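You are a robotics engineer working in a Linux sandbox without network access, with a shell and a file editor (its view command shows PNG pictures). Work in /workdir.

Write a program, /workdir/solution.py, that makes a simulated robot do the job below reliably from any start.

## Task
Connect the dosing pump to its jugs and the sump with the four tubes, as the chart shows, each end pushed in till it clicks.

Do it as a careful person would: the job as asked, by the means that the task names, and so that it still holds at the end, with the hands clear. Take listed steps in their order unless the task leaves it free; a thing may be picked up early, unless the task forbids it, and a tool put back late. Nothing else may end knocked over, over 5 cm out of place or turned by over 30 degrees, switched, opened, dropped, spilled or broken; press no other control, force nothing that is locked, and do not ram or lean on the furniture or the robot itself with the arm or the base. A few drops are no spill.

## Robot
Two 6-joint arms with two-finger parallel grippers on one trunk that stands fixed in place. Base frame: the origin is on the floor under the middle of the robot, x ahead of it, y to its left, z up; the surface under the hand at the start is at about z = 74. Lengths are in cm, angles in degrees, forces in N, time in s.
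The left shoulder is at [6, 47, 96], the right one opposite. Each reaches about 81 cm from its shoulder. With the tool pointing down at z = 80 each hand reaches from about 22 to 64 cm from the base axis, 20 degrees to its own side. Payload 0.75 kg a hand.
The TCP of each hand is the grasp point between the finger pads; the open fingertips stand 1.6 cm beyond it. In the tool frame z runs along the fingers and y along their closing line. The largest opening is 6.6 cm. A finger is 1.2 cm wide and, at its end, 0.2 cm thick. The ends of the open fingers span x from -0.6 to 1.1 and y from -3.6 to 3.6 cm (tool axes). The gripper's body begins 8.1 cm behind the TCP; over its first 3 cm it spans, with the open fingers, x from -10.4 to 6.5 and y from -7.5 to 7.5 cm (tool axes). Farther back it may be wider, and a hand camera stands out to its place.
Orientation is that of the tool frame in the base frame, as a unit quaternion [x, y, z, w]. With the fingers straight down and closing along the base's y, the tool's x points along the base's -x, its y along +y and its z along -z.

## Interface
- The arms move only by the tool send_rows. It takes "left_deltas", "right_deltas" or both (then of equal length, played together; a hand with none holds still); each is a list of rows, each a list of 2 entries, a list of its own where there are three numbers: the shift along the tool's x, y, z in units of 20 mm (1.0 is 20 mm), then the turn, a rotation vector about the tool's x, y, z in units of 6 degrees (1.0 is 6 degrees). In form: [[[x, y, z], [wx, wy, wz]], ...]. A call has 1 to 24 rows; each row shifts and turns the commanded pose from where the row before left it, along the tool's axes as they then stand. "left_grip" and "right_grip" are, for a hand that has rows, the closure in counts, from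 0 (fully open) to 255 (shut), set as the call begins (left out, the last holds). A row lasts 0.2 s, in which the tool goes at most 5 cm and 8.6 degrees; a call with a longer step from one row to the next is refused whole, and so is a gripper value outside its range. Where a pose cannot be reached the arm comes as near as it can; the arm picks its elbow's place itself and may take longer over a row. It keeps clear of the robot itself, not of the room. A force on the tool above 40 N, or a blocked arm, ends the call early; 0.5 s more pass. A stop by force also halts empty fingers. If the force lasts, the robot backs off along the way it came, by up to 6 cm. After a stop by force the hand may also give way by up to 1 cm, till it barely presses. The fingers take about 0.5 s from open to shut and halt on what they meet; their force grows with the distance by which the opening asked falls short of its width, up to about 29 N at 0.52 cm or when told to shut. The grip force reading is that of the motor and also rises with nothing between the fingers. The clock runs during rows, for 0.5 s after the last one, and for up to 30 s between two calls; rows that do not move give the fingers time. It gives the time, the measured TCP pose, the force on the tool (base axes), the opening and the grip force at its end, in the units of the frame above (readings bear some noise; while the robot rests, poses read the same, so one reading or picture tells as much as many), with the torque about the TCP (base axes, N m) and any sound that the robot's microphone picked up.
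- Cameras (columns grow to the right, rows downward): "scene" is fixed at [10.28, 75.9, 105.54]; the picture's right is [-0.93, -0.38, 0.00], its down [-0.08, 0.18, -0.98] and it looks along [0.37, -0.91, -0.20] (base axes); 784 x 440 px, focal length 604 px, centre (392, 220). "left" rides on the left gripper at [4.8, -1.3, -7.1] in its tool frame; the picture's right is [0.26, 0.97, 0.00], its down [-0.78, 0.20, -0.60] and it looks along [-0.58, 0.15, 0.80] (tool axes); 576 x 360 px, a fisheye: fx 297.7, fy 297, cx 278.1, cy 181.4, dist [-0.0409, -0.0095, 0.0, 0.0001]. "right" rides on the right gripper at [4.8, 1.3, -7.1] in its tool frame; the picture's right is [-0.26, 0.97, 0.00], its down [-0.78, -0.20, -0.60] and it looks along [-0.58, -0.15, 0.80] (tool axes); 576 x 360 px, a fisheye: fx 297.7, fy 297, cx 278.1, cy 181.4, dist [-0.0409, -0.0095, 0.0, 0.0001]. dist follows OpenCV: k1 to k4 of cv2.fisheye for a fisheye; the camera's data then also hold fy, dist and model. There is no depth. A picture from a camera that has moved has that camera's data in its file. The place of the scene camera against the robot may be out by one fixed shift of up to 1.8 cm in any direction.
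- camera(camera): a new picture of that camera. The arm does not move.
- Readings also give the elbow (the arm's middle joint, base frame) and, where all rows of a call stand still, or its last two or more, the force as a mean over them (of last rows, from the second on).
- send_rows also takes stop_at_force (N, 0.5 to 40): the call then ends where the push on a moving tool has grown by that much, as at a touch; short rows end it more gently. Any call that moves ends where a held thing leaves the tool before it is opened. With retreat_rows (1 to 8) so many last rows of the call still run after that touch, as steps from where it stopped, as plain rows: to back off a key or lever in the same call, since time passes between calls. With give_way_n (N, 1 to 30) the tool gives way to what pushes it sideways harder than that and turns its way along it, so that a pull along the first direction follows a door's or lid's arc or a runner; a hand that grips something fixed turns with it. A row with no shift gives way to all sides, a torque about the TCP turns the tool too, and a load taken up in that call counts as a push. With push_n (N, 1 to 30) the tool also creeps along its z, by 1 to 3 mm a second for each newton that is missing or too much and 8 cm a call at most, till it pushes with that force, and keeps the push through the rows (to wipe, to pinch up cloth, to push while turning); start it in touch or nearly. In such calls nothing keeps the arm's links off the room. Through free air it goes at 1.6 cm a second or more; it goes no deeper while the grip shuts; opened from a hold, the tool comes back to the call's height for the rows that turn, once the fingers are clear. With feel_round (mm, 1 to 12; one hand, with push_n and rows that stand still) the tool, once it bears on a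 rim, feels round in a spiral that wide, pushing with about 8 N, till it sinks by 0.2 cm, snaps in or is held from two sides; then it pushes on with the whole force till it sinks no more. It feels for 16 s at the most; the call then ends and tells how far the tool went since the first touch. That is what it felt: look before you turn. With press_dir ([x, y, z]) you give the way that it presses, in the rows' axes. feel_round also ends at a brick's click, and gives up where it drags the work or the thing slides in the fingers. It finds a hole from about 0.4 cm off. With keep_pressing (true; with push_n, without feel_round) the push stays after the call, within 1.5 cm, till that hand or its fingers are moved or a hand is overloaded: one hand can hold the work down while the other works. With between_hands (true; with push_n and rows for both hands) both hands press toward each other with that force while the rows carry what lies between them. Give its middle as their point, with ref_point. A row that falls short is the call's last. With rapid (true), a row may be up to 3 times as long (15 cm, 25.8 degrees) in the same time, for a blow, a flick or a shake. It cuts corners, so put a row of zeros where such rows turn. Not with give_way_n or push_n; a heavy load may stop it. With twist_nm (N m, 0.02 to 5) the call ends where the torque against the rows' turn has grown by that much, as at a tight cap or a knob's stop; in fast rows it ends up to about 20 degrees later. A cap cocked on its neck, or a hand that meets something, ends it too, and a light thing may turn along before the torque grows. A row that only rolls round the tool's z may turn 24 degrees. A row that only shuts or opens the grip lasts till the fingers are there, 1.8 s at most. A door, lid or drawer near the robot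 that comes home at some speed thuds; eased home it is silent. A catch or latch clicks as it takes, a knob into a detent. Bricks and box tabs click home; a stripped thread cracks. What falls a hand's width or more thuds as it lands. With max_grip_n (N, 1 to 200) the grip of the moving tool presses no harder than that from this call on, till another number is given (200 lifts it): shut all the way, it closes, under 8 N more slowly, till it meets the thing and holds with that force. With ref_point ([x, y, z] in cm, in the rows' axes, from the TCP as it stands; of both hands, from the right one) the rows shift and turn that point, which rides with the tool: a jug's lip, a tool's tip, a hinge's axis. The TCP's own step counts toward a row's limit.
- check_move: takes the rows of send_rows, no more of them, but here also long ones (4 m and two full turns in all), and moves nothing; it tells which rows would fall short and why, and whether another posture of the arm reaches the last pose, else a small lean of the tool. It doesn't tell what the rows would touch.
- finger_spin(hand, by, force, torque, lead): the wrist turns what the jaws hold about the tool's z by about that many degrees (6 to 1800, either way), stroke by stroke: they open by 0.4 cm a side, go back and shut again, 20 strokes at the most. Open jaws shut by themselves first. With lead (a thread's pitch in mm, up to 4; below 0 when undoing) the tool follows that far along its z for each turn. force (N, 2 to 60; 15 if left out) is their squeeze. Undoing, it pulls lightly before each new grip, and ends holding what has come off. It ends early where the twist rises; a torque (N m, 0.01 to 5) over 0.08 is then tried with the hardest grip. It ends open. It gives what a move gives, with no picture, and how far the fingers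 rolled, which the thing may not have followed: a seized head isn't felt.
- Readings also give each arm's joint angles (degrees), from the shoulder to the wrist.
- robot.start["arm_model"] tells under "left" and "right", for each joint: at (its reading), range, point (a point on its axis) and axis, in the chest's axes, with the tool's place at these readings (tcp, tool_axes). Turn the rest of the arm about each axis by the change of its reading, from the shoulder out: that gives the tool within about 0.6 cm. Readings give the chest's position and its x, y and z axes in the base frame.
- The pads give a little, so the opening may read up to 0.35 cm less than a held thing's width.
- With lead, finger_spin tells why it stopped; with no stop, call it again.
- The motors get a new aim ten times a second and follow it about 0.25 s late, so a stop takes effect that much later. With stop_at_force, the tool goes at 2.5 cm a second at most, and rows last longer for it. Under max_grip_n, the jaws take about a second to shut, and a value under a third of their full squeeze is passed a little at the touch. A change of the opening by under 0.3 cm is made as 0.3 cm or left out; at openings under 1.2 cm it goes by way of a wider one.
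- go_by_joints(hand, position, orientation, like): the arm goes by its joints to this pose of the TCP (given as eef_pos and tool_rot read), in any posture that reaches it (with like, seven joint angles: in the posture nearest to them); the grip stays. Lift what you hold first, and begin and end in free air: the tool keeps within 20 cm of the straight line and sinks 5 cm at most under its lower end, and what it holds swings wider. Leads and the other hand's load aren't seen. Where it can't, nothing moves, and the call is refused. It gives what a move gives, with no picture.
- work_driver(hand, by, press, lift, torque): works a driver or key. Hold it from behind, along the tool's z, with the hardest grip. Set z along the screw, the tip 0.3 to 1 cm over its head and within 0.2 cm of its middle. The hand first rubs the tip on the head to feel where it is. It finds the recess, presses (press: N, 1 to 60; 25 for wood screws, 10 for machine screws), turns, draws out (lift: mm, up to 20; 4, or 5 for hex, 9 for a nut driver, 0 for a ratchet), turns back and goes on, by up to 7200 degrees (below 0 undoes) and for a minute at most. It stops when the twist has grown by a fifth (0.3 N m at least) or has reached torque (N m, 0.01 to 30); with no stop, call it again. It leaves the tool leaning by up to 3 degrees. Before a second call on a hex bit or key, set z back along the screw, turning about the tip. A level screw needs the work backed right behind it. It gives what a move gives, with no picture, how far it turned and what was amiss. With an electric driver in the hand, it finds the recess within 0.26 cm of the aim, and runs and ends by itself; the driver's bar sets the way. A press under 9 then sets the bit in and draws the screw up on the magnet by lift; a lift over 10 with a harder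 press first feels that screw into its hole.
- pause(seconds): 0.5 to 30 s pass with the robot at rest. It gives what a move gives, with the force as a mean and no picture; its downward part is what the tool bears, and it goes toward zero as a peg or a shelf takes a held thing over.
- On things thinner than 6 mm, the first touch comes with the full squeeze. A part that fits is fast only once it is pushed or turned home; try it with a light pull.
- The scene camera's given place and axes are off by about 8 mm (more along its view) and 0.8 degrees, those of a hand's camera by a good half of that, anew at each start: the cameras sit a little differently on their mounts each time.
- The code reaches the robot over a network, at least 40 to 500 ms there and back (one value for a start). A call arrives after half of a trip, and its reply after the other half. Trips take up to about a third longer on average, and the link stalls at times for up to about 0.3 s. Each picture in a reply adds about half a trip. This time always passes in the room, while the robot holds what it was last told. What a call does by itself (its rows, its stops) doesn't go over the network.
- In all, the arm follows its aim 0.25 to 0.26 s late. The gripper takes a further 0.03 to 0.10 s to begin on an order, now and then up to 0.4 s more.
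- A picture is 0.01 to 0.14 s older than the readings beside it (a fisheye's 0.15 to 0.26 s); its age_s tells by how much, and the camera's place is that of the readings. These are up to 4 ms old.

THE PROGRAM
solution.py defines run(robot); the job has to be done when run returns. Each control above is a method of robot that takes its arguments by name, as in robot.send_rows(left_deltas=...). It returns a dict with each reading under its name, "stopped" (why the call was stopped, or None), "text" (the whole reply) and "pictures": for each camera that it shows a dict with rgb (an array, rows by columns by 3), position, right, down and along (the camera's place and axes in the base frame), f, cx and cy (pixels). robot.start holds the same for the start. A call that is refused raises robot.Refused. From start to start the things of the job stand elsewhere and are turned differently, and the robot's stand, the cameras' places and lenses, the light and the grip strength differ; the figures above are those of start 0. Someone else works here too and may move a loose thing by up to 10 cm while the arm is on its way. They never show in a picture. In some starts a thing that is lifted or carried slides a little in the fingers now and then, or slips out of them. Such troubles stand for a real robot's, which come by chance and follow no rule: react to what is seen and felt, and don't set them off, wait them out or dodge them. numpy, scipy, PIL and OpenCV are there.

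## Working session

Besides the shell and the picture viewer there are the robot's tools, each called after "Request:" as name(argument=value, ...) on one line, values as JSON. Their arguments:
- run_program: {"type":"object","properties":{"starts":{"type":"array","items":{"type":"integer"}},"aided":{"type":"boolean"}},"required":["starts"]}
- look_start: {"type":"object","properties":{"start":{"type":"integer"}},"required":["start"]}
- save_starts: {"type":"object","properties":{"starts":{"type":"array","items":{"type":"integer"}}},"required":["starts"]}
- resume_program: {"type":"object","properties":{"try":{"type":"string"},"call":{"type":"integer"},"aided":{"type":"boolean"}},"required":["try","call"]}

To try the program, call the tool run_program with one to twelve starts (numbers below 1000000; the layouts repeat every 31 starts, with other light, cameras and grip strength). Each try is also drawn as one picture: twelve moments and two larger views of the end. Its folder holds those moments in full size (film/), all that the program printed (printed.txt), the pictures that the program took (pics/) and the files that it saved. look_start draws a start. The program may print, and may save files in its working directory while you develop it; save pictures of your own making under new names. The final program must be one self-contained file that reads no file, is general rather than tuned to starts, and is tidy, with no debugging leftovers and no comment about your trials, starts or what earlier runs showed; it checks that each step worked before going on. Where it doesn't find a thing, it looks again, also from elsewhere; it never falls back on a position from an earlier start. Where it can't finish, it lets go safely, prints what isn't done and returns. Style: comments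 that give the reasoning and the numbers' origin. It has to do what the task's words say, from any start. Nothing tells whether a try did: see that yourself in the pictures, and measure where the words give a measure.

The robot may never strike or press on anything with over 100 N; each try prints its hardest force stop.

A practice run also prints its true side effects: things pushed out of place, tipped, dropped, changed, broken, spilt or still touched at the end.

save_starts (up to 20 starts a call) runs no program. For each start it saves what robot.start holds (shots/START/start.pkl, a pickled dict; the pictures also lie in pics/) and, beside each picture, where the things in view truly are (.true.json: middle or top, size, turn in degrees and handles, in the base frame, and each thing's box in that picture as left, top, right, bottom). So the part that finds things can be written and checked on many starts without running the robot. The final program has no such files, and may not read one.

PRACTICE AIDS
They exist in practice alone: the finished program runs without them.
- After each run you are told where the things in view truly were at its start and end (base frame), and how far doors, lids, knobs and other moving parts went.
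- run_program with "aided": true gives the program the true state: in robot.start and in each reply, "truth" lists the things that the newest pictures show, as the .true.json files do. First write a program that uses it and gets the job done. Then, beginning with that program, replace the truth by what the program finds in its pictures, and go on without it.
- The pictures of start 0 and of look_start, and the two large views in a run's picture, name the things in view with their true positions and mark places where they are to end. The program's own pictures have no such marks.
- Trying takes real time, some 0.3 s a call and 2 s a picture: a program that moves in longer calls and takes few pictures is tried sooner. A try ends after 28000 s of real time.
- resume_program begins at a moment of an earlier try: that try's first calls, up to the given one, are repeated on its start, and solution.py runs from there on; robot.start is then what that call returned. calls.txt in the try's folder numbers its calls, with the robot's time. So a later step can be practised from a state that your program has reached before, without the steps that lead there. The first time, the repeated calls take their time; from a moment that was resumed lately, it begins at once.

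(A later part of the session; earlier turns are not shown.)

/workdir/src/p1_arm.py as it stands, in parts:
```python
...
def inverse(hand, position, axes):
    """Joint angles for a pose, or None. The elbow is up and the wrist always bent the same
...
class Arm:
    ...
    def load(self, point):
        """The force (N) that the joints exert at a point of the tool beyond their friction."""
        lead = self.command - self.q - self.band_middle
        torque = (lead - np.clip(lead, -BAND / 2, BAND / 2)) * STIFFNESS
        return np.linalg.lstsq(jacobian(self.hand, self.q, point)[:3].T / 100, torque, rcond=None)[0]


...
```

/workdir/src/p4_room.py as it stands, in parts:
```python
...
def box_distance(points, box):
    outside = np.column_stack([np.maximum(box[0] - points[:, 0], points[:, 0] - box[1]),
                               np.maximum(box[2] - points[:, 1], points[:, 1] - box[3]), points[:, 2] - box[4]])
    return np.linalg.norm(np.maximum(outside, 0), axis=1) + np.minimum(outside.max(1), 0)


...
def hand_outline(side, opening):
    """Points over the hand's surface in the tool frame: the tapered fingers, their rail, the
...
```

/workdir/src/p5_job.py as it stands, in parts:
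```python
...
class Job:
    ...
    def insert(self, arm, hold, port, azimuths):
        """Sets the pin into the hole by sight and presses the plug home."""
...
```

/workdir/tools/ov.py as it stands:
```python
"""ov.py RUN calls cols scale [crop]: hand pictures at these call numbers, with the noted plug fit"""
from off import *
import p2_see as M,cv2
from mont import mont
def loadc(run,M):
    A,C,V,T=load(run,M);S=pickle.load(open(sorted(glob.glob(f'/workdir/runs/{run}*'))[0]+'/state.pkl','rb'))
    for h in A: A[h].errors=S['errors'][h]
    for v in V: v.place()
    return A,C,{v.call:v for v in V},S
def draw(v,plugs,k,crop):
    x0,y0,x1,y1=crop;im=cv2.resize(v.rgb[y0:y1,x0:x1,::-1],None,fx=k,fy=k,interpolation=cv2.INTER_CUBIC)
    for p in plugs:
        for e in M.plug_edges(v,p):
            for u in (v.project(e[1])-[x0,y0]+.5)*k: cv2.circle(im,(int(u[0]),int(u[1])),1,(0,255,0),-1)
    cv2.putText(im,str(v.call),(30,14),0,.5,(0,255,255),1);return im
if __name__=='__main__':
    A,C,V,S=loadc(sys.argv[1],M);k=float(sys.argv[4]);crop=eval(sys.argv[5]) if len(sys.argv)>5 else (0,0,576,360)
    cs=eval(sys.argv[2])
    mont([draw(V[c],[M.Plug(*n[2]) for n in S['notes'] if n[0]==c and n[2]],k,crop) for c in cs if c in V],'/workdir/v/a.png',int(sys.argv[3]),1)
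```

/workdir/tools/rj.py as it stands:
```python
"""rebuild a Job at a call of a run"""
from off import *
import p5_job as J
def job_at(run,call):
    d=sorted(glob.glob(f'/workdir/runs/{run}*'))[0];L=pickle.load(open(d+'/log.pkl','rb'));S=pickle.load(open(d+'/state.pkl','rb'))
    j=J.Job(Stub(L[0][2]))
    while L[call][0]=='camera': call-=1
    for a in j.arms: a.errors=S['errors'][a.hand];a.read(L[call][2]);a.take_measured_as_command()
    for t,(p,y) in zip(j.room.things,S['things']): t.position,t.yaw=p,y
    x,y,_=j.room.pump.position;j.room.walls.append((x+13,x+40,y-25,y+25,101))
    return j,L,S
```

```bash
cd /workdir/tools && cat > t22.py <<'E'
import pickle,re,sys,numpy as np
sys.path.insert(0,'../src')
from p4_room import *
P=pickle.load(open('../runs/026_start98/probe.pkl','rb'))
import collections
c=collections.Counter(re.sub(r'-?\d+\.?\d*','N',p[4])[:140] for p in P)
for k,v in c.most_common(): print(v,repr(k))
print(P[0][:4])
for hand,x,y,ax,t in P:
    m=re.search(r'body.*?short by ([\d.]+)',t)
    if m:
        z=73+float(m.group(1))
        pts=np.array([x,y,z])+hand_outline(SIDE[hand],6.6)@np.array(ax).T
        i=np.argmin(np.maximum(pts[:,0]-19,pts[:,2]-88))
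        print(hand,x,y,'z %.1f'%z,'zax',np.round(np.array(ax)[:,2],2),'xax',np.round(np.array(ax)[:,0],2),'minx',np.round(pts[pts[:,0].argmin()],1))
E
python t22.py | head -120
```

```text
142 'every row is in reach'
81 "left hand would fall short: row N (row N: the arm would meet the robot's body; short by N cm and N degrees; no clear posture reaches the las"
74 "right hand would fall short: row N (row N: the arm would meet the robot's body; short by N cm and N degrees; no clear posture reaches the la"
25 'left hand would fall short: row N, N (row N: joint N at its end (N is at the shoulder); short by N cm and N degrees; no clear posture reache'
22 'right hand would fall short: row N, N (row N: joint N at its end (N is at the shoulder); short by N cm and N degrees; no clear posture reach'
9 'right hand would fall short: row N (row N: joint N at its end (N is at the shoulder); short by N cm and N degrees; no clear posture reaches '
6 'left hand would fall short: row N (row N: joint N at its end (N is at the shoulder); short by N cm and N degrees; no clear posture reaches t'
3 "left hand would fall short: row N (row N: the arm can't take that pose from this posture; short by N cm and N degrees; no clear posture reac"
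2 "right hand would fall short: row N (row N: the arm would meet the robot's body; short by N cm and N degrees; another posture of the arm reac"
1 "right hand would fall short: row N, N (row N: the arm would meet the robot's body; short by N cm and N degrees; no clear posture reaches the"
('left', 23.60639462230231, 35.86993894201522, array([[-0.42, -0.74, -0.52],
       [-0.91,  0.35,  0.24],
       [ 0.  ,  0.57, -0.82]]))
left 21.80648306809437 13.203037305820754 z 82.8 zax [ 0.13 -0.64 -0.75] xax [ 0.4  -0.66  0.63] minx [12.3 19.4 89.8]
left 21.96758544849183 28.902434247421382 z 77.8 zax [-0.28 -0.59 -0.75] xax [-0.07 -0.77  0.63] minx [16.7 33.3 86.2]
left 20.20637527522448 12.333858417226558 z 82.6 zax [-0.06 -0.56 -0.83] xax [-0.39 -0.75  0.54] minx [12.8 17.4 88.7]
left 20.44586807897614 36.7067927682937 z 87.1 zax [ 0.01 -0.64 -0.77] xax [ 0.02 -0.77  0.64] minx [12.8 46.  92.9]
left 19.356335889977824 17.72933832018093 z 84.3 zax [-0.03 -0.64 -0.77] xax [-0.04 -0.77  0.64] minx [12.  21.2 91.5]
left 20.724546331181216 29.501658928784792 z 80.5 zax [-0.2  -0.51 -0.84] xax [-0.31 -0.78  0.54] minx [14.5 34.3 88. ]
left 21.466435497523463 -4.695051370063851 z 81.3 zax [-0.14 -0.68 -0.72] xax [ 0.35 -0.72  0.6 ] minx [14.4  1.7 87.1]
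left 22.56630545995288 -4.74954241035682 z 74.3 zax [-0.3  -0.48 -0.83] xax [-0.15 -0.83  0.54] minx [17.4 -0.9 83. ]
left 19.95329113036592 22.225877679571983 z 82.3 zax [-0.35 -0.6  -0.72] xax [ 0.11 -0.79  0.6 ] minx [15.3 30.5 88.1]
left 24.884794099615547 13.542750197428465 z 81.7 zax [ 0.04 -0.69 -0.72] xax [ 0.53 -0.59  0.6 ] minx [16.2 19.8 89.7]
left 21.32022807097063 27.814526899394288 z 81.7 zax [ 0.08 -0.33 -0.94] xax [ 0.22 -0.91  0.34] minx [12.4 32.7 90.4]
left 22.386146512852847 13.099619968550904 z 77.0 zax [-0.03 -0.56 -0.83] xax [ 0.26 -0.8   0.54] minx [14.5 18.7 82.6]
left 24.27866494142978 31.106437955184525 z 80.4 zax [ 0.29 -0.48 -0.83] xax [ 0.14 -0.83  0.54] minx [13.6 41.6 99.5]
left 24.37288957471381 34.46076705834925 z 86.2 zax [ 0.4  -0.57 -0.72] xax [-0.04 -0.8   0.6 ] minx [ 11.1  47.2 102.1]
left 19.693754276504848 16.003316764677525 z 83.8 zax [-0.22 -0.6  -0.77] xax [-0.26 -0.72  0.64] minx [13.7 21.5 91. ]
left 21.65710830096426 31.42092993725037 z 74.2 zax [-0.31  0.15 -0.94] xax [-0.44 -0.9   0.  ] minx [16.6 31.3 83.8]
left 20.690422683089214 11.877146368541045 z 83.7 zax [ 0.21 -0.75 -0.63] xax [-0.6  -0.61  0.53] minx [11.3 20.3 87.2]
left 22.346691128830955 15.514182242406026 z 76.8 zax [-0.28 -0.58 -0.77] xax [-0.34 -0.69  0.64] minx [17.  21.6 84. ]
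left 26.75140016308295 26.491516005000996 z 78.8 zax [ 0.21 -0.62 -0.75] xax [-0.02 -0.77  0.63] minx [17.2 30.3 86.9]
left 20.426995305880414 35.937258555225945 z 88.1 zax [ 0.15 -0.44 -0.88] xax [-0.49 -0.81  0.32] minx [11.3 41.6 95.5]
left 20.29602587517332 25.84698422256809 z 81.9 zax [-0.15 -0.52 -0.84] xax [-0.23 -0.81  0.54] minx [13.7 29.9 89.4]
left 25.04428870582633 31.335992937438895 z 73.6 zax [ 0.  0. -1.] xax [ 0.51 -0.86  0.  ] minx [16.8 30.5 81.1]
left 21.34327800113298 6.3666083526899975 z 79.2 zax [-0.09 -0.33 -0.94] xax [-0.24 -0.91  0.34] minx [14.2  8.7 87. ]
left 25.66850007914343 22.978914472784954 z 77.3 zax [ 0.07 -0.54 -0.84] xax [ 0.11 -0.83  0.54] minx [17.1 30.6 84.2]
left 19.17850730922943 -1.4801061256785912 z 83.8 zax [-0.34 -0.56 -0.75] xax [-0.16 -0.76  0.63] minx [14.4  3.5 92.2]
left 23.169160326586418 33.03442585957886 z 77.3 zax [-0.08 -0.33 -0.94] xax [-0.21 -0.92  0.34] minx [15.9 35.1 85.1]
left 22.05275403502156 32.600971662026346 z 77.3 zax [-0.03 -0.34 -0.94] xax [-0.09 -0.94  0.34] minx [14.6 33.7 85.1]
left 19.288732137563382 29.719179584775667 z 87.5 zax [-0.26 -0.68 -0.69] xax [ 0.58 -0.68  0.45] minx [13.5 35.1 95.4]
left 19.590068371765778 36.471837626895365 z 84.0 zax [-0.56 -0.1  -0.82] xax [ 0.18 -0.98  0.  ] minx [15.8 35.9 84.7]
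left 22.14445922984886 27.474527796440803 z 76.7 zax [-0.17 -0.29 -0.94] xax [-0.48 -0.81  0.34] minx [15.9 31.6 84.5]
left 21.49420001384791 18.66368482313189 z 74.9 zax [-0.17 -0.01 -0.98] xax [ 0.07 -1.    0.  ] minx [15.2 21.7 83.6]
left 22.820172261688697 19.75532189458124 z 83.1 zax [ 0.23 -0.61 -0.75] xax [ 0.51 -0.58  0.63] minx [12.4 24.3 90.1]
left 22.292591762624653 -2.4878346661765307 z 81.0 zax [ 0.11 -0.63 -0.77] xax [ 0.13 -0.75  0.64] minx [13.3  5.5 86.8]
left 20.600432052103955 21.958763938619803 z 82.2 zax [ 0.  0. -1.] xax [-0.36 -0.93  0.  ] minx [12.8 22.5 89.7]
left 22.386675701362172 21.793033001043106 z 78.8 zax [-0.   -0.64 -0.77] xax [-0.   -0.77  0.64] minx [14.9 24.9 86. ]
left 20.83516642088054 10.194083460302023 z 81.6 zax [-0.1  -0.65 -0.75] xax [ 0.15 -0.76  0.63] minx [13.7 17.3 86.3]
left 22.21714671660232 35.630524137270754 z 88.0 zax [-0.17 -0.76 -0.63] xax [ 0.63 -0.57  0.53] minx [15.4 50.2 90.4]
left 20.77654827150825 15.51828749383193 z 83.4 zax [ 0.17 -0.67 -0.72] xax [-0.32 -0.73  0.6 ] minx [11.3 21.9 89.8]
left 21.251977603011643 -0.6796915407204871 z 76.4 zax [-0.28 -0.64 -0.72] xax [ 0.2  -0.77  0.6 ] minx [15.6  7.  82.2]
left 22.456138766421788 37.45989173680035 z 85.3 zax [ 0.12 -0.36 -0.93] xax [-0.17 -0.93  0.34] minx [13.4 39.9 94.5]
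left 24.52400703054476 -3.342720252194469 z 75.2 zax [ 0.  0. -1.] xax [-0.48 -0.88  0.  ] minx [16.8 -1.8 82.7]
left 21.774870554820225 17.079116400654062 z 75.7 zax [-0.25 -0.28 -0.93] xax [-0.21 -0.92  0.34] minx [16.1 19.2 84.7]
left 23.254731806753398 29.400170624473787 z 82.2 zax [ 0.37 -0.59 -0.72] xax [-0.08 -0.79  0.6 ] minx [10.7 42.8 98.1]
left 20.234709600015503 18.90718463833726 z 83.1 zax [ 0.05 -0.54 -0.84] xax [ 0.08 -0.84  0.54] minx [12.  26.9 90. ]
left 20.415266996623934 27.559872036000726 z 82.8 zax [ 0.02 -0.56 -0.83] xax [-0.28 -0.8   0.54] minx [12.4 33.3 91.4]
left 23.983521813709995 34.81645919920351 z 76.2 zax [ 0.  0. -1.] xax [-0.57 -0.82  0.  ] minx [16.5 37.2 83.7]
left 25.384726323284607 26.097888649010674 z 82.2 zax [ 0.36 -0.55 -0.75] xax [ 0.18 -0.75  0.63] minx [13.1 37.9 99.6]
left 21.598788499859488 28.571139943537396 z 76.9 zax [-0.3  -0.45 -0.84] xax [-0.46 -0.7   0.54] minx [16.5 34.5 84.4]
left 20.86729865966678 19.150279218018014 z 83.4 zax [-0.2  -0.75 -0.63] xax [ 0.6  -0.6   0.53] minx [14.5 24.8 90.6]
left 19.75604290999097 8.443946774486756 z 83.7 zax [-0.41 -0.23 -0.88] xax [-0.17 -0.93  0.32] minx [15.7 10.1 93.6]
left 22.231538462586858 -1.250905637483669 z 79.7 zax [ 0.17 -0.03 -0.98] xax [-0.16 -0.99  0.  ] minx [12.8 -2.1 88.7]
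left 23.814208517331615 13.75758178626393 z 75.5 zax [-0.12 -0.36 -0.93] xax [ 0.17 -0.93  0.34] minx [16.8 18.8 82.6]
left 20.595177421843086 30.36570592490716 z 75.1 zax [-0.39 -0.25 -0.88] xax [-0.11 -0.94  0.32] minx [16.5 31.8 85. ]
left 22.20537571973829 4.209012712217648 z 77.9 zax [-0.25 -0.59 -0.77] xax [-0.3  -0.71  0.64] minx [16.5  9.9 85.1]
left 19.669947007551926 -2.0291209384989677 z 83.5 zax [ 0.08 -0.77 -0.63] xax [-0.69 -0.49  0.53] minx [11.9  7.9 87. ]
left 27.05248584875733 6.69194775594317 z 81.6 zax [ 0.25 -0.61 -0.75] xax [ 0.52 -0.57  0.63] minx [16.5 10.9 88.6]
left 21.129615945421417 -3.4922719910248925 z 80.6 zax [-0.28 -0.67 -0.69] xax [ 0.57 -0.69  0.45] minx [15.4  2.  88.5]
left 21.036230718006475 1.994008693740433 z 79.5 zax [-0.12 -0.63 -0.77] xax [-0.14 -0.75  0.64] minx [14.2  6.4 86.7]
left 26.754213960045544 34.63210493902007 z 86.3 zax [ 0.55 -0.42 -0.72] xax [ 0.2  -0.77  0.6 ] minx [ 10.3  42.8 102.2]
left 23.520702572766556 -3.3825478776060036 z 79.1 zax [-0.   -0.62 -0.79] xax [-0.56 -0.65  0.51] minx [16.   3.  83.6]
left 20.957392510106146 16.381068487815327 z 81.6 zax [-0.07 -0.69 -0.72] xax [-0.56 -0.57  0.6 ] minx [14.  23.6 85.8]
left 26.192221219052904 33.3184733570444 z 88.4 zax [ 0.47 -0.46 -0.75] xax [ 0.33 -0.7   0.63] minx [ 11.7  42.3 105.8]
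left 21.11180308862066 31.53135941684942 z 86.9 zax [ 0.14 -0.53 -0.84] xax [ 0.21 -0.81  0.54] minx [11.6 38.  93.8]
left 24.68576385225366 30.24676386012085 z 88.6 zax [ 0.32 -0.55 -0.77] xax [ 0.39 -0.66  0.64] minx [ 13.4  44.  105.2]
left 20.196154094139576 15.776280614741474 z 83.5 zax [ 0.19 -0.59 -0.79] xax [-0.33 -0.79  0.51] minx [10.5 21.3 90.4]
left 19.3179261844746 -3.4552828592019935 z 84.0 zax [ 0.03 -0.78 -0.63] xax [-0.72 -0.46  0.53] minx [12.1  6.9 87.5]
left 23.147392085771507 24.600177706153133 z 82.9 zax [ 0.16 -0.64 -0.75] xax [ 0.43 -0.64  0.63] minx [13.3 30.4 89.9]
left 25.752969842370746 25.342904307382952 z 81.7 zax [ 0.37 -0.52 -0.77] xax [-0.53 -0.8   0.28] minx [13.2 36.4 99.3]
left 19.64110330551283 1.7166312525112701 z 83.5 zax [-0.02 -0.78 -0.63] xax [ 0.73 -0.44  0.53] minx [10.1 14.7 85.9]
left 25.936163190847637 -0.31362125813075004 z 81.5 zax [ 0.11 -0.69 -0.72] xax [ 0.59 -0.54  0.6 ] minx [16.3 12.6 83.5]
left 19.088063913650128 15.342823051699362 z 83.2 zax [-0.37 -0.69 -0.63] xax [ 0.45 -0.72  0.53] minx [14.2 22.4 90.4]
left 23.524844368733373 -1.6750759385567777 z 82.9 zax [-0.05 -0.78 -0.63] xax [ 0.71 -0.47  0.53] minx [14.6 11.7 85.3]
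left 23.37545993512579 -2.7019623312168206 z 74.0 zax [-0.16 -0.44 -0.88] xax [ 0.49 -0.81  0.32] minx [16.4  0.6 82.1]
left 19.969345861149982 26.61078791494315 z 83.2 zax [-0.12 -0.63 -0.77] xax [-0.15 -0.75  0.64] minx [13.2 31.1 90.4]
left 20.202641251537646 29.658012780791104 z 87.2 zax [ 0.08 -0.64 -0.77] xax [ 0.1  -0.76  0.64] minx [11.5 38.  93. ]
left 22.733263032239027 -3.53107757339835 z 79.1 zax [ 0.16 -0.07 -0.98] xax [-0.38 -0.93  0.  ] minx [13.3 -2.2 88.1]
left 22.335594376623 25.514093152205945 z 80.7 zax [ 0.14 -0.31 -0.94] xax [ 0.39 -0.85  0.34] minx [12.6 28.6 89.4]
left 20.80498300724912 22.862292603087862 z 80.1 zax [-0.18 -0.62 -0.77] xax [-0.22 -0.73  0.64] minx [14.5 27.9 87.3]
left 22.307682045903157 -4.312720371594015 z 75.4 zax [ 0.  0. -1.] xax [-0.08 -1.    0.  ] minx [14.7 -6.  82.9]
left 21.20239223559548 4.3543146370375485 z 78.9 zax [-0.13 -0.63 -0.77] xax [-0.16 -0.75  0.64] minx [14.5  8.9 86.1]
left 21.697098099507926 15.146489125731769 z 76.3 zax [-0.2  -0.58 -0.79] xax [ 0.31 -0.8   0.51] minx [15.1 21.2 83. ]
right 21.874901060120706 -32.07368487122113 z 79.4 zax [ 0.04  0.34 -0.94] xax [0.11 0.93 0.34] minx [ 13.6 -38.1  88.1]
right 20.755040116708972 -8.595714546221371 z 74.3 zax [-0.28 -0.19 -0.94] xax [-0.56  0.83  0.  ] minx [15.8 -9.2 83.9]
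right 27.298221390604006 -28.601819974632768 z 77.6 zax [ 0.29  0.57 -0.77] xax [0.34 0.68 0.64] minx [ 16.4 -33.7  83.4]
right 23.326889338173917 -8.964475625408351 z 76.1 zax [ 0.  0. -1.] xax [-0.34  0.94  0.  ] minx [15.5 -9.4 83.6]
right 21.033191451223864 -30.478663904981303 z 76.8 zax [-0.35  0.6  -0.72] xax [0.11 0.79 0.6 ] minx [ 16.3 -38.7  82.6]
right 23.744805826379995 -19.290130314416643 z 82.2 zax [ 0.09  0.65 -0.75] xax [0.37 0.68 0.63] minx [ 14.5 -26.   89.2]
right 19.563929727270974 -10.97972013992945 z 84.0 zax [-0.4   0.52 -0.75] xax [-0.23  0.74  0.63] minx [ 15.3 -16.4  92.4]
right 21.90514845761958 -21.09481087289074 z 82.6 zax [-0.06  0.69 -0.72] xax [0.44 0.67 0.6 ] minx [ 14.1 -26.5  88.4]
right 22.269982523007467 -4.61559010584798 z 81.3 zax [-0.01  0.62 -0.79] xax [0.55 0.66 0.51] minx [14.1 -8.4 88. ]
right 23.17307516105495 -15.055157298148664 z 77.1 zax [-0.08  0.33 -0.94] xax [-0.21  0.92  0.34] minx [ 15.9 -17.1  84.9]
right 25.438610120532417 -16.112558692181384 z 82.7 zax [ 0.29  0.72 -0.63] xax [-0.52  0.67  0.53] minx [ 14.7 -32.   97.6]
right 21.101083136128278 -12.338697293823838 z 82.5 zax [ 0.15  0.52 -0.84] xax [0.23 0.81 0.54] minx [ 11.5 -18.6  89.4]
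right 22.564958163479062 -33.7498249315652 z 90.7 zax [ 0.25  0.61 -0.75] xax [0.52 0.57 0.63] minx [ 12.  -38.   97.7]
right 22.102071844106163 -5.447310484178514 z 78.6 zax [ 0.  0. -1.] xax [-0.46  0.89  0.  ] minx [14.4 -6.8 86.1]
right 23.350763032773084 -36.48197045204505 z 79.8 zax [-0.07  0.65 -0.75] xax [-0.34  0.7   0.63] minx [ 16.  -42.   85.6]
right 20.788654662777994 -19.094877338619934 z 82.2 zax [ 0.01  0.69 -0.72] xax [-0.48  0.63  0.6 ] minx [ 13.  -27.5  88.6]
right 25.181029022646197 -30.123899317827643 z 78.3 zax [ 0.15  0.52 -0.84] xax [0.22 0.81 0.54] minx [ 15.6 -36.5  85.2]
right 23.89797561278676 -11.063003605989653 z 76.1 zax [ 0.  0. -1.] xax [-0.3   0.95  0.  ] minx [ 16.1 -11.1  83.6]
right 22.34599366445283 -13.535890829473487 z 80.3 zax [-0.11  0.68 -0.72] xax [-0.59  0.54  0.6 ] minx [ 15.9 -21.1  84.5]
right 24.722178306370616 -19.930664466161993 z 82.7 zax [ 0.19  0.76 -0.63] xax [-0.61  0.59  0.53] minx [ 15.6 -28.6  86.2]
right 23.874215123263888 -13.04871485464352 z 76.7 zax [-0.11  0.53 -0.84] xax [-0.17  0.82  0.54] minx [ 16.9 -16.6  84.2]
right 22.694683100670865 -17.33894900360843 z 81.2 zax [ 0.23  0.62 -0.75] xax [0.   0.77 0.63] minx [ 13.  -25.4  85.6]
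right 19.350716337496788 -17.04431541790675 z 84.5 zax [-0.35  0.31 -0.88] xax [0.03 0.95 0.32] minx [ 14.8 -23.3  92.6]
right 23.216894869649344 -37.72606045634982 z 77.3 zax [-0.08  0.33 -0.94] xax [-0.23  0.91  0.34] minx [ 16.  -39.9  85.1]
right 19.927789222709176 -31.7017725004046 z 89.6 zax [ 0.41  0.6  -0.69] xax [-0.42  0.79  0.45] minx [  6.7 -44.2 105.7]
right 19.75166136430234 -22.687835565368175 z 84.4 zax [ 0.21  0.66 -0.72] xax [-0.28  0.75  0.6 ] minx [  9.9 -28.5  90.8]Exception ignored on flushing sys.stdout:
BrokenPipeError: [Errno 32] Broken pipe
```

```bash
cd /workdir/tools && cat > t22.py <<'E'
import pickle,re,sys,numpy as np
sys.path.insert(0,'../src')
from p4_room import *
from scipy.optimize import minimize
P=pickle.load(open('../runs/026_start98/probe.pkl','rb'))
D=[]
for hand,x,y,ax,t in P:
    m=re.search(r'body.*?short by ([\d.]+)',t)
    if 'every row' in t: D.append((hand,x,y,73,np.array(ax),0))
    elif m and 'row 2 (' in t: D.append((hand,x,y,73+float(m.group(1)),np.array(ax),1))
print(len(D))
PT=[np.array([x,y,z])+hand_outline(SIDE[h],6.6)@ax.T for h,x,y,z,ax,k in D];K=np.array([d[5] for d in D]);Y=np.array([abs(d[2]) for d in D])
def dist(p): return np.array([box_distance(P,(-30,p[0],-60,60,p[1])).min() for P in PT])-p[2]
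def cost(p):
    d=dist(p);r=np.where(K==1,d,np.minimum(d,0));return np.sum(np.sqrt(r[Y<27]**2+.05))
for p0 in ([17,80,1],[15,78,3],[18,82,0.1]):
    r=minimize(cost,p0,method='Nelder-Mead');print(r.x.round(2),r.fun)
d=dist(r.x)
for lo,hi in((0,15),(15,27),(27,32),(32,40)):
    s=(Y>=lo)&(Y<hi);print(lo,hi,'blocked',np.percentile(d[s&(K==1)],[0,10,50,90,100]).round(2),'free',np.percentile(d[s&(K==0)],[0,10,50]).round(2))
for (h,x,y,z,ax,k),dd,pts in zip(D,d,PT):
    if k and dd>1.0:
        q=inverse(h,np.array([x,y,z]),ax);w=np.array([x,y,z])-HAND*ax[:,2]
        print(h,'%.1f %.1f %.1f d %.1f'%(x,y,z,dd),'wrist',w.round(1),np.degrees(q).round())
E
python t22.py
```

```text
299
[20.66 87.88 -4.48] 80.89419051475451
[19.83 87.05 -3.65] 80.89419051479206
[19.72 86.94 -3.55] 80.89419051475468
0 15 blocked [-1.   -0.7  -0.16  0.7   1.18] free [-0.06  1.16  3.4 ]
15 27 blocked [-1.1  -0.4   0.06  0.92  3.37] free [0.91 1.84 3.55]
27 32 blocked [-0.57 -0.19  0.51  3.39  5.07] free [0.91 1.03 2.27]
32 40 blocked [-0.36 -0.13  1.45  4.78  6.61] free [0.29 0.8  3.64]
left 20.4 36.7 87.1 d 2.4 wrist [ 20.2  49.5 102.4] [ 10. -18. 161. -50.  57. -45.]
left 22.6 -4.7 74.3 d 1.2 wrist [28.5  4.8 90.8] [-62.  48.  86. -51.  39. -99.]
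left 24.4 34.5 86.2 d 2.1 wrist [ 16.3  45.8 100.6] [ -7. -21. 170. -92.  31. -20.]
left 26.8 26.5 78.8 d 1.1 wrist [22.5 38.9 93.9] [ -26.   15.  156. -126.   35.    4.]
left 20.4 35.9 88.1 d 2.0 wrist [ 17.4  44.8 105.7] [-11. -35. 162. -36.  44. -48.]
left 19.3 29.7 87.5 d 4.6 wrist [ 24.6  43.2 101.2] [-11.  -6. 153. -56.  59. -90.]
left 19.6 36.5 84.0 d 1.1 wrist [ 30.9  38.5 100.4] [ -19.    7.  139.  -18.   67. -107.]
left 22.2 35.6 88.0 d 3.7 wrist [ 25.6  50.8 100.5] [ 11.  -3. 152. -50.  68. -78.]
left 22.5 37.5 85.3 d 1.9 wrist [ 20.   44.6 103.8] [-10. -22. 160. -34.  36. -64.]
left 26.8 34.6 86.3 d 2.5 wrist [ 15.7  43.  100.7] [ -22.  -21.  169. -135.   15.   -3.]
left 26.2 33.3 88.4 d 4.9 wrist [ 16.9  42.6 103.5] [-22. -28. 165. -73.  15. -75.]
left 21.1 31.5 86.9 d 2.1 wrist [ 18.3  42.  103.7] [-22. -24. 162. -53.  33. -83.]
left 24.7 30.2 88.6 d 5.1 wrist [ 18.2  41.3 103.9] [-25. -25. 161. -69.  23. -85.]
left 20.2 29.7 87.2 d 2.5 wrist [ 18.5  42.4 102.5] [-20. -21. 163. -67.  38. -62.]
right 22.6 -33.7 90.7 d 6.6 wrist [ 17.6 -45.9 105.8] [  5. -35. 162.  55.  45.  95.]
right 23.2 -37.7 77.3 d 1.0 wrist [ 24.9 -44.4  96.1] [  8.   9. 155.  48.  27.  39.]
right 19.9 -31.7 89.6 d 3.0 wrist [ 11.8 -43.7 103.3] [ 29. -46. 172.  63.  22.  48.]
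right 24.8 -30.6 81.6 d 1.3 wrist [ 21.8 -44.1  96. ] [ 10.   6. 160.  98.  40. -10.]
right 23.7 -28.9 84.1 d 1.1 wrist [ 18.1 -43.4  96.6] [ 17.   1. 167. 118.  44. -34.]
right 24.4 -37.8 79.8 d 1.5 wrist [ 24.  -50.9  94.9] [-12.  12. 156.  67.  45.   2.]
right 22.2 -26.6 88.1 d 3.4 wrist [ 16.2 -38.  103.4] [ 42. -23. 162.  77.  14.  87.]
right 21.2 -27.8 87.8 d 3.7 wrist [ 19.9 -40.9 102.9] [ 24. -18. 159.  69.  38.  78.]
right 19.9 -36.6 89.3 d 4.0 wrist [ 15.9 -49.1 104.4] [-12. -36. 166.  51.  57.  49.]
right 27.5 -31.2 81.1 d 1.1 wrist [ 18.8 -42.8  94.8] [ 18.   9. 165. 141.  42. -47.]
right 22.9 -29.7 86.8 d 3.3 wrist [ 20.1 -40.6 103.3] [ 24. -18. 158.  60.  31.  96.]
right 22.1 -37.1 84.7 d 1.4 wrist [ 20.  -47.8 101.5] [ -3. -16. 163.  54.  42.  55.]
right 25.7 -31.2 80.1 d 1.3 wrist [ 20.2 -38.8  97.7] [ 30.   0. 160. 118.  13.  -7.]
right 23.4 -37.2 91.1 d 5.0 wrist [ 13.4 -49.1 103.6] [-16. -43. 171.  67.  50.  22.]
```

```bash
cd /workdir/tools && python notes.py 025_start96,025_start101,025_start104,025_start99
```

```text
## 025_start101
50 buffer jug L c1.7 (33,11) h-62 dip-0 40 -10 held.86 n-110 d-170 <13:.55 16:.97!>
96 pump B in L c1.0 (35,11) h142 dip30 40 0 held.83 n0 <16:.53 19:-1.16!>
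131 calcium jug L c0.2 (36,-0) h-80 dip1 40 0 held.87 n-120 d180 <13:.57 16:.99!>
   182 P: Giving up the tube from the calcium jug to the pump A in: the red plug lies where it cannot be taken
184 sump A R c0.4 (30,-18) h97 dip-0 40 0 held.76 n110 d170 <13:.53 16:.98!>
233 pump A out R c1.0 (36,-14) h-138 dip33 40 0 held.46 n0 <16:.58 19:.99!>
268 sump B R c1.0 (42,-16) h84 dip0 40 0 held.79 n110 d170 <13:.55 16:.95!>
316 pump B out R c0.5 (37,-22) h-133 dip31 40 0 held.52 n10 <13:.53 16:.99!>
   351 P: No plug has clicked into: pump A in
## 025_start104
50 buffer jug L c1.5 (23,-0) h-76 dip-0 40 -10
   57 P: buffer jug: the left arm stopped: out of reach
68 buffer jug R c4.6 (23,-0) h-78 dip1 20 0 DETOUR
   71 P: buffer jug: the right arm stopped: out of reach
77 buffer jug L c1.0 (23,-0) h-78 dip2 40 -10
   84 P: buffer jug: the left arm stopped: out of reach
92 buffer jug R c4.3 (23,-0) h-77 dip0 20 0 DETOUR
   96 P: buffer jug: the right arm stopped: out of reach
102 buffer jug L c1.3 (23,-0) h-77 dip1 40 -10
   107 P: buffer jug: the left arm stopped: out of reach
115 buffer jug R c4.9 (23,-0) h-77 dip1 20 0 DETOUR
   119 P: buffer jug: the right arm stopped: out of reach
125 buffer jug L c4.3 (28,1) h-78 dip1 40 0 held.87 n-110 d-170 <19:-1.05 19:-1.32!>
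176 pump B in R c6.7 (32,-9) h-94 dip43 40 -20
   186 P: pump B in: the hand met something on its way down
192 pump B in R c4.8 (32,-9) h-95 dip30 47 35 held.55 n70 <13:.57 16:-1.01!>
226 calcium jug L c1.4 (34,-11) h-68 dip0 40 0 held.77 n-100 d-170 <10:.52 13:.63 16:-1.39> SHOULDER SHOULDER SHOULDER
   284 P: calcium jug: the plug does not stand in the calcium jug
302 calcium jug L c0.1 (32,14) h142 dip35 40 0 held.68 n-110 d-170 held.63 n-80 held.63
   327 P: calcium jug: the calcium jug is not where it was lay(40,28)
   352 P: Giving up the tube from the calcium jug to the pump A in: the calcium jug is not to be found
353 sump A R c0.3 (25,-12) h91 dip0 40 0
   358 P: sump A: the right arm stopped: out of reach
364 sump A R c0.6 (25,-12) h91 dip-3 40 0
   369 P: sump A: the right arm stopped: out of reach
375 sump A R c0.3 (25,-12) h92 dip-2 40 0
   380 P: sump A: the right arm stopped: out of reach
386 sump A R c0.5 (25,-12) h91 dip-2 40 0
   391 P: sump A: the right arm stopped: out of reach
397 sump A R c0.4 (25,-12) h91 dip-3 40 0
   402 P: sump A: the right arm stopped: out of reach
408 sump A R c0.4 (25,-12) h92 dip-2 40 0
   413 P: sump A: the right arm stopped: out of reach
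419 sump A R c1.0 (25,-12) h91 dip-4 40 0
   424 P: sump A: the right arm stopped: out of reach
   426 P: Giving up the tube from the sump A to the pump A out: no plug could be put into the sump A
427 sump B R c0.1 (35,-25) h80 dip0 40 0 held.79 n100 d170 held.51 held.48 held.43 <3:.07 5:.08 7:.08> held.39 @-0.20 0 <3:.10 5:.11 7:.12> held.47 @0.20 0 <3:.03 5:.03 7:.03> held.48 @-0.38 0 <16:.59 19:-1.01!>
513 pump B out R c0.6 (33,-31) h-146 dip35 40 0 held.41 n0 <13:.55 16:-1.02!>
   548 P: No plug has clicked into: calcium jug, pump A in, pump A out, sump A
## 025_start96
50 buffer jug R c1.9 (30,-12) h-69 dip-1 40 0 held.73 n70 d180 <13:.55 16:-1.01!>
97 pump B in L c3.0 (44,18) h176 dip50 33 0 held.73 lay(34,15)
121 pump B in L c4.1 (43,9) h-140 dip17 10 0 DETOUR
   130 P: pump B in: the hand met something on its way down
136 pump B in L c4.2 (43,9) h-140 dip15 0 0 DETOUR held.61 lay(34,5)
   160 P: Giving up the tube from the buffer jug to the pump B in: the blue plug lies where it cannot be taken
161 calcium jug L c4.4 (40,7) h-121 dip-0 0 0 DETOUR
   163 P: calcium jug: the plug does not lie as it did
169 calcium jug L c0.2 (31,6) h-170 dip-2 40 0 held.79 n-110 d-170 held.63 held.63 held.63 <16:.61 19:-1.01!>
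214 pump A in L c0.8 (35,14) h132 dip16 40 0 held.79 n0 <16:.76 19:-1.31!>
249 sump A R c0.3 (28,-29) h124 dip0 40 0 held.70 n110 d170 <13:.55 16:.93!>
297 pump A out R c0.9 (38,-26) h-136 dip33 40 0 held.54 n10 <13:.54 16:-1.07!>
331 sump B R c0.2 (40,-22) h61 dip0 40 0
   333 P: sump B: the plug does not lie as it did
339 sump B R c0.3 (41,-24) h59 dip2 40 0 held.73 n90 d170 <16:.59 19:.95!>
385 pump B out R c0.5 (40,-30) h-145 dip29 33 0 held.66 n-20 <13:.62 16:-1.00!>
   421 P: No plug has clicked into: pump B in
## 025_start99
50 buffer jug L c2.1 (31,-5) h-77 dip-0 40 -10
   63 P: buffer jug: the plug is not in the fingers
76 buffer jug L c1.5 (31,-5) h-77 dip-2 40 -10
   88 P: buffer jug: the left arm stopped: stopped in row 2 (left hand): the held thing left the tool; the commanded pose is now the measured one
103 buffer jug L c1.6 (31,-4) h-78 dip2 40 0 held.86 n-90 d-170 <13:.61 16:.99!>
150 pump B in R c0.2 (42,-3) h145 dip34 40 0 held.75 n60 <13:.62 16:-1.05!>
185 calcium jug L c0.8 (33,-14) h-109 dip1 40 0
   197 P: calcium jug: the left arm stopped: stopped in row 3 (left hand): the held thing left the tool; the commanded pose is now the measured one
209 calcium jug L c1.2 (33,-14) h-110 dip5 47 0
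   221 P: calcium jug: the left arm stopped: stopped in row 3 (left hand): the held thing left the tool; the commanded pose is now the measured one
233 calcium jug L c0.9 (32,-14) h-110 dip1 40 0 held.85 n-110 d-170 held.59 held.60 <16:.59 19:.97!>
281 pump A in L c2.3 (36,12) h138 dip32 40 0 held.73 n-20 <19:.66 19:-1.11!>
317 sump A R c0.3 (29,-29) h80 dip-1 40 0 held.82 n110 d170 <13:.60 16:-1.01!>
367 pump A out R c0.7 (37,-30) h-142 dip33 40 0 held.45 n0 <13:.57 16:.97!>
401 sump B R c0.1 (41,-18) h88 dip1 40 0 held.77 n110 d170 <13:.56 16:.96!>
446 pump B out R c0.5 (38,-36) h-138 dip33 40 0 held.42 n0 <13:.54 16:.98!>
   481 P: All eight plugs clicked home.
```

```bash
cd /workdir/tools && cat t16.py trk2.py trk3.py t21.py; cat off.py | head -40
```

```text
from ov import *
ims=[]
for spec in sys.argv[1].split():
    run,cs=spec.split(':');A,C,V,S=loadc(run,M)
    for c in map(int,cs.split(',')):
        c=min(k for k in V if k>=c)
        crop=eval(sys.argv[4]) if len(sys.argv)>4 else (0,0,576,360)
        ims.append(draw(V[c],[M.Plug(*n[2]) for n in S['notes'] if n[0]==c and n[2]],float(sys.argv[3]),crop))
mont(ims,'/workdir/v/a.png',int(sys.argv[2]),1)
from off import *
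d=sorted(glob.glob(f'/workdir/runs/{sys.argv[1]}*'))[0];L=pickle.load(open(d+'/log.pkl','rb'));col=sys.argv[2];last=None
S={tuple(t['centre']) for t in L[int(sys.argv[3])-8][2]['truth']}
for i in range(int(sys.argv[3]),int(sys.argv[4])+1):
    T=L[i][2].get('truth') or []
    P=[t['centre'] for t in T if t['name']==col+' tube plug' and tuple(t['centre']) not in S];U=[(t['centre'],t['top_z']) for t in T if t['name']==col+' dosing tube' and tuple(t['centre']) not in S]
    key=str(np.round(np.array(P)/1.5))
    if key!=last: print(i,sorted(P,key=lambda p:-p[2]),U)
    last=key
"""trk3.py RUN hand first last: per call tool pose, opening, force, true plug nearest to the TCP"""
from ov import *
run,h=sys.argv[1:3];A,C,V,S=loadc(run,M);L=pickle.load(open(sorted(glob.glob(f'/workdir/runs/{run}*'))[0]+'/log.pkl','rb'));a=A[h]
G=np.array([.02,0,1.0])
for i in range(int(sys.argv[3]),int(sys.argv[4])+1):
    n,k,r=L[i]
    if n=='camera': print(i,'cam');continue
    a.read(r);p,R=a.pose(G);P=[np.array(t['centre']) for t in r.get('truth') or [] if 'plug' in t['name']]
    c=min(P,key=lambda c:np.linalg.norm(c-p)) if P else None
    print(i,p,'z',R[:,2],'op',r[h+'_grip_width'],'gf',r[h+'_finger_force'],'F',a.force,c,'SNAP' if 'snap' in r['text'] else '',r['stopped'] or '')
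from rj import *
b=J.bearing;w=lambda a:(a+180)%360-180
for d in sorted(sum((glob.glob(f'/workdir/runs/{g}*') for g in sys.argv[1].split(',')),[])):
    j,L,S=job_at(d.split('/')[-1],0);N=S['notes'];P={p.name:p for t in j.room.things for p in t.ports}
    W=[n for n in N if n[1][0] in('way','hang')]
    for i in range(1,len(W)):
        if W[i][1][0]=='way' and W[i-1][1][0]=='hang' and 'pump' in W[i][1][1]:
            first=[n for n in W[:i] if n[1][0]=='way'][-1][1][1];s=-1 if 'sump' in first else 1;dd=W[i-1][1][2]
            c,ax=W[i][1][2][2:4];v=c-P[first].centre
            print(d.split('start')[1].rjust(2),'%-11s'%first,'port',P[first].centre[:2].round(0),'d %4.0f'%dd,'dist %.0f'%np.hypot(*v[:2]),'lag %3.0f'%(s*w(b(v)-dd)),'head %4.0f'%(s*w(b(ax)-dd)),'dip %.0f'%-np.degrees(np.arcsin(ax[2])),'at',c[:2].round(0))
import sys,pickle,glob;sys.path.insert(0,'/workdir/src');sys.path.insert(0,'/workdir/tools')
import numpy as np
np.set_printoptions(precision=2,suppress=True,linewidth=200)
class Stub:
    def __init__(s,start): s.start=start
def load(run,M):
    L=pickle.load(open(sorted(glob.glob(f'/workdir/runs/{run}*'))[0]+'/log.pkl','rb'))
    rb=Stub(L[0][2]);A={h:M.Arm(rb,h) for h in M.SIDE};C={h:M.Camera(A[h]) for h in A};V=[];T={}
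    for i,(n,k,r) in enumerate(L):
        if n=='camera':
            h=k['camera']
            if h=='scene': continue
            v=M.View(C[h],r['pictures'][h]['rgb']);v.rgb=r['pictures'][h]['rgb'];v.call=i;v.truth=r.get('truth');V.append(v)
        elif 'left_eef_pos' in r:
            for h in A: A[h].read(r)
        for t in r.get('truth') or []: T.setdefault((t['name'],tuple(t['centre'])),t)
    return A,C,V,list(T.values())
def ports(T):
    P={}
    for t in T:
        n=t['name'];c=np.array(t['centre'])
        if 'yaw' not in t: continue
        a=np.radians(t['yaw']+90);f=lambda x,y,z:np.array([c[0]+x*np.cos(a)-y*np.sin(a),c[1]+x*np.sin(a)+y*np.cos(a),z])
        if 'jug' in n: P[n[:3]]=f(-3,0,84.5)
        if 'pump' in n: P.update(Ai=f(-3.6,6.9,81.9),Ao=f(-3.6,2.7,81.9),Bi=f(-3.6,-2.7,81.9),Bo=f(-3.6,-6.9,81.9))
        if 'sump' in n: P.update(SA=f(-4.5,5.2,84.55),SB=f(-4.5,-1.2,84.55))
    return P
```

```bash
cd /workdir/tools && python notes.py 025_start104 255 290; python trk3.py 025_start104 left 260 286
```

```text
## 025_start104
256 hold change .44
256 ring [.27 .23 -.01] .92
260 at 0 0 [.20 .02 -.01] [-.01 .00 -1.00] <3:.19 5:.32 7:.42 10:.52 13:.63 16:-1.39>
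266 shoulder .35
272 tail .34
272 shoulder .65
278 tail .38
278 shoulder .95
284 tail .00
284 P: calcium jug: the plug does not stand in the calcium jug
260 [46.89 19.82 86.74] z [-0.13 -0.76 -0.64] op 1.38 gf 25.2 F [-2.4  0.9  1.6] [46.5 19.1 86.7]  
261 [46.84 19.79 86.56] z [-0.13 -0.76 -0.63] op 1.38 gf 25.0 F [ 2.9 -1.4  5.3] [46.4 19.1 86.5]  
262 [46.83 19.79 86.42] z [-0.13 -0.77 -0.63] op 1.38 gf 25.1 F [ 1.  -0.3  8.6] [46.4 19.1 86.4]  
263 [46.83 19.82 86.32] z [-0.13 -0.77 -0.63] op 1.38 gf 24.4 F [ 0.8 -0.1 11.9] [46.4 19.1 86.3]  
264 [46.8  19.8  86.22] z [-0.12 -0.78 -0.62] op 1.38 gf 24.7 F [ 1.8 -0.5 14.9] [46.4 19.1 86.2]  
265 [46.7  19.82 86.11] z [-0.12 -0.77 -0.62] op 1.38 gf 25.2 F [ 2.   0.3 17.5] [46.3 19.1 86.2]  
266 [46.74 19.96 85.36] z [-0.12 -0.77 -0.63] op 1.3 gf 25.1 F [ 3.5 -0.1 16.6] [46.3 19.1 85.9]  
267 [46.75 19.95 85.36] z [-0.12 -0.77 -0.63] op 1.3 gf 24.5 F [2.1 1.7 1.1] [46.3 19.2 85.9]  
268 [46.89 19.89 85.41] z [-0.12 -0.77 -0.62] op 2.38 gf 0.1 F [ 2.4 -1.6 -0.2] [46.3 19.2 85.9]  
269 [46.7  19.62 89.  ] z [-0.13 -0.77 -0.63] op 2.38 gf 0.1 F [ 0.4  0.4 -4.1] [46.3 19.2 85.9]  
270 [46.72 19.79 88.39] z [-0.12 -0.77 -0.63] op 2.38 gf 0.0 F [1.5 1.3 2.8] [46.3 19.2 85.9]  
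271 [46.57 19.81 88.25] z [-0.12 -0.77 -0.63] op 2.38 gf 0.1 F [ 5.5 -0.2 -1.3] [46.3 19.2 85.9]  
272 [46.54 19.79 88.3 ] z [-0.12 -0.77 -0.63] op 0.34 gf 25.0 F [ 2.8 -0.2 -0.3] [46.2 19.1 85.9]  
273 [46.55 19.79 88.3 ] z [-0.12 -0.77 -0.63] op 0.34 gf 25.1 F [-0.6 -0.3  0.4] [46.2 19.1 85.9]  
274 [46.51 19.83 88.27] z [-0.12 -0.77 -0.63] op 2.43 gf 0.0 F [-0.2  0.  -2.4] [46.3 19.1 85.9]  
275 [46.78 19.71 89.17] z [-0.14 -0.76 -0.64] op 2.43 gf 0.1 F [-0.2 -0.7 -4.3] [46.3 19.1 85.9]  
276 [46.52 19.63 88.09] z [-0.12 -0.76 -0.64] op 2.43 gf 0.2 F [1.5 0.  2.3] [46.3 19.1 85.9]  
277 [46.61 19.74 88.08] z [-0.13 -0.76 -0.64] op 2.43 gf 0.0 F [-6.4  0.5  0.8] [46.3 19.1 85.9]  
278 [46.64 19.76 88.09] z [-0.13 -0.76 -0.63] op 0.38 gf 25.1 F [-4.2  1.5  1.4] [46.3 19.  85.9]  
279 [46.64 19.76 88.09] z [-0.13 -0.76 -0.64] op 0.38 gf 24.9 F [ 0.4 -0.1  0.2] [46.3 19.  85.9]  
280 [46.64 19.77 88.08] z [-0.13 -0.76 -0.64] op 2.38 gf 0.0 F [ 0.2  0.5 -0.6] [46.3 19.  85.9]  
281 [46.53 19.75 88.94] z [-0.14 -0.76 -0.64] op 2.38 gf 0.0 F [-1.2  0.4 -3.1] [46.3 19.  85.9]  
282 [46.55 19.64 87.7 ] z [-0.12 -0.76 -0.64] op 2.38 gf 0.2 F [ 1.3 -0.5  2.5] [46.3 19.  85.9]  
283 [46.74 19.73 87.8 ] z [-0.13 -0.76 -0.63] op 2.38 gf 0.0 F [-3.8  1.   2.1] [46.3 19.  85.9]  
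284 [46.91 19.89 87.82] z [-0.12 -0.77 -0.63] op 0.0 gf 19.5 F [-4.4  0.9  2. ] [46.3 19.  85.9]  
285 [46.87 19.88 87.83] z [-0.12 -0.77 -0.63] op 0.0 gf 20.2 F [-3.9  0.8 -0.2] [46.3 19.  85.9]  
286 [46.88 19.87 87.84] z [-0.12 -0.77 -0.63] op 0.0 gf 19.4 F [-3.7  1.  -0.8] [46.3 19.  85.9]  
```

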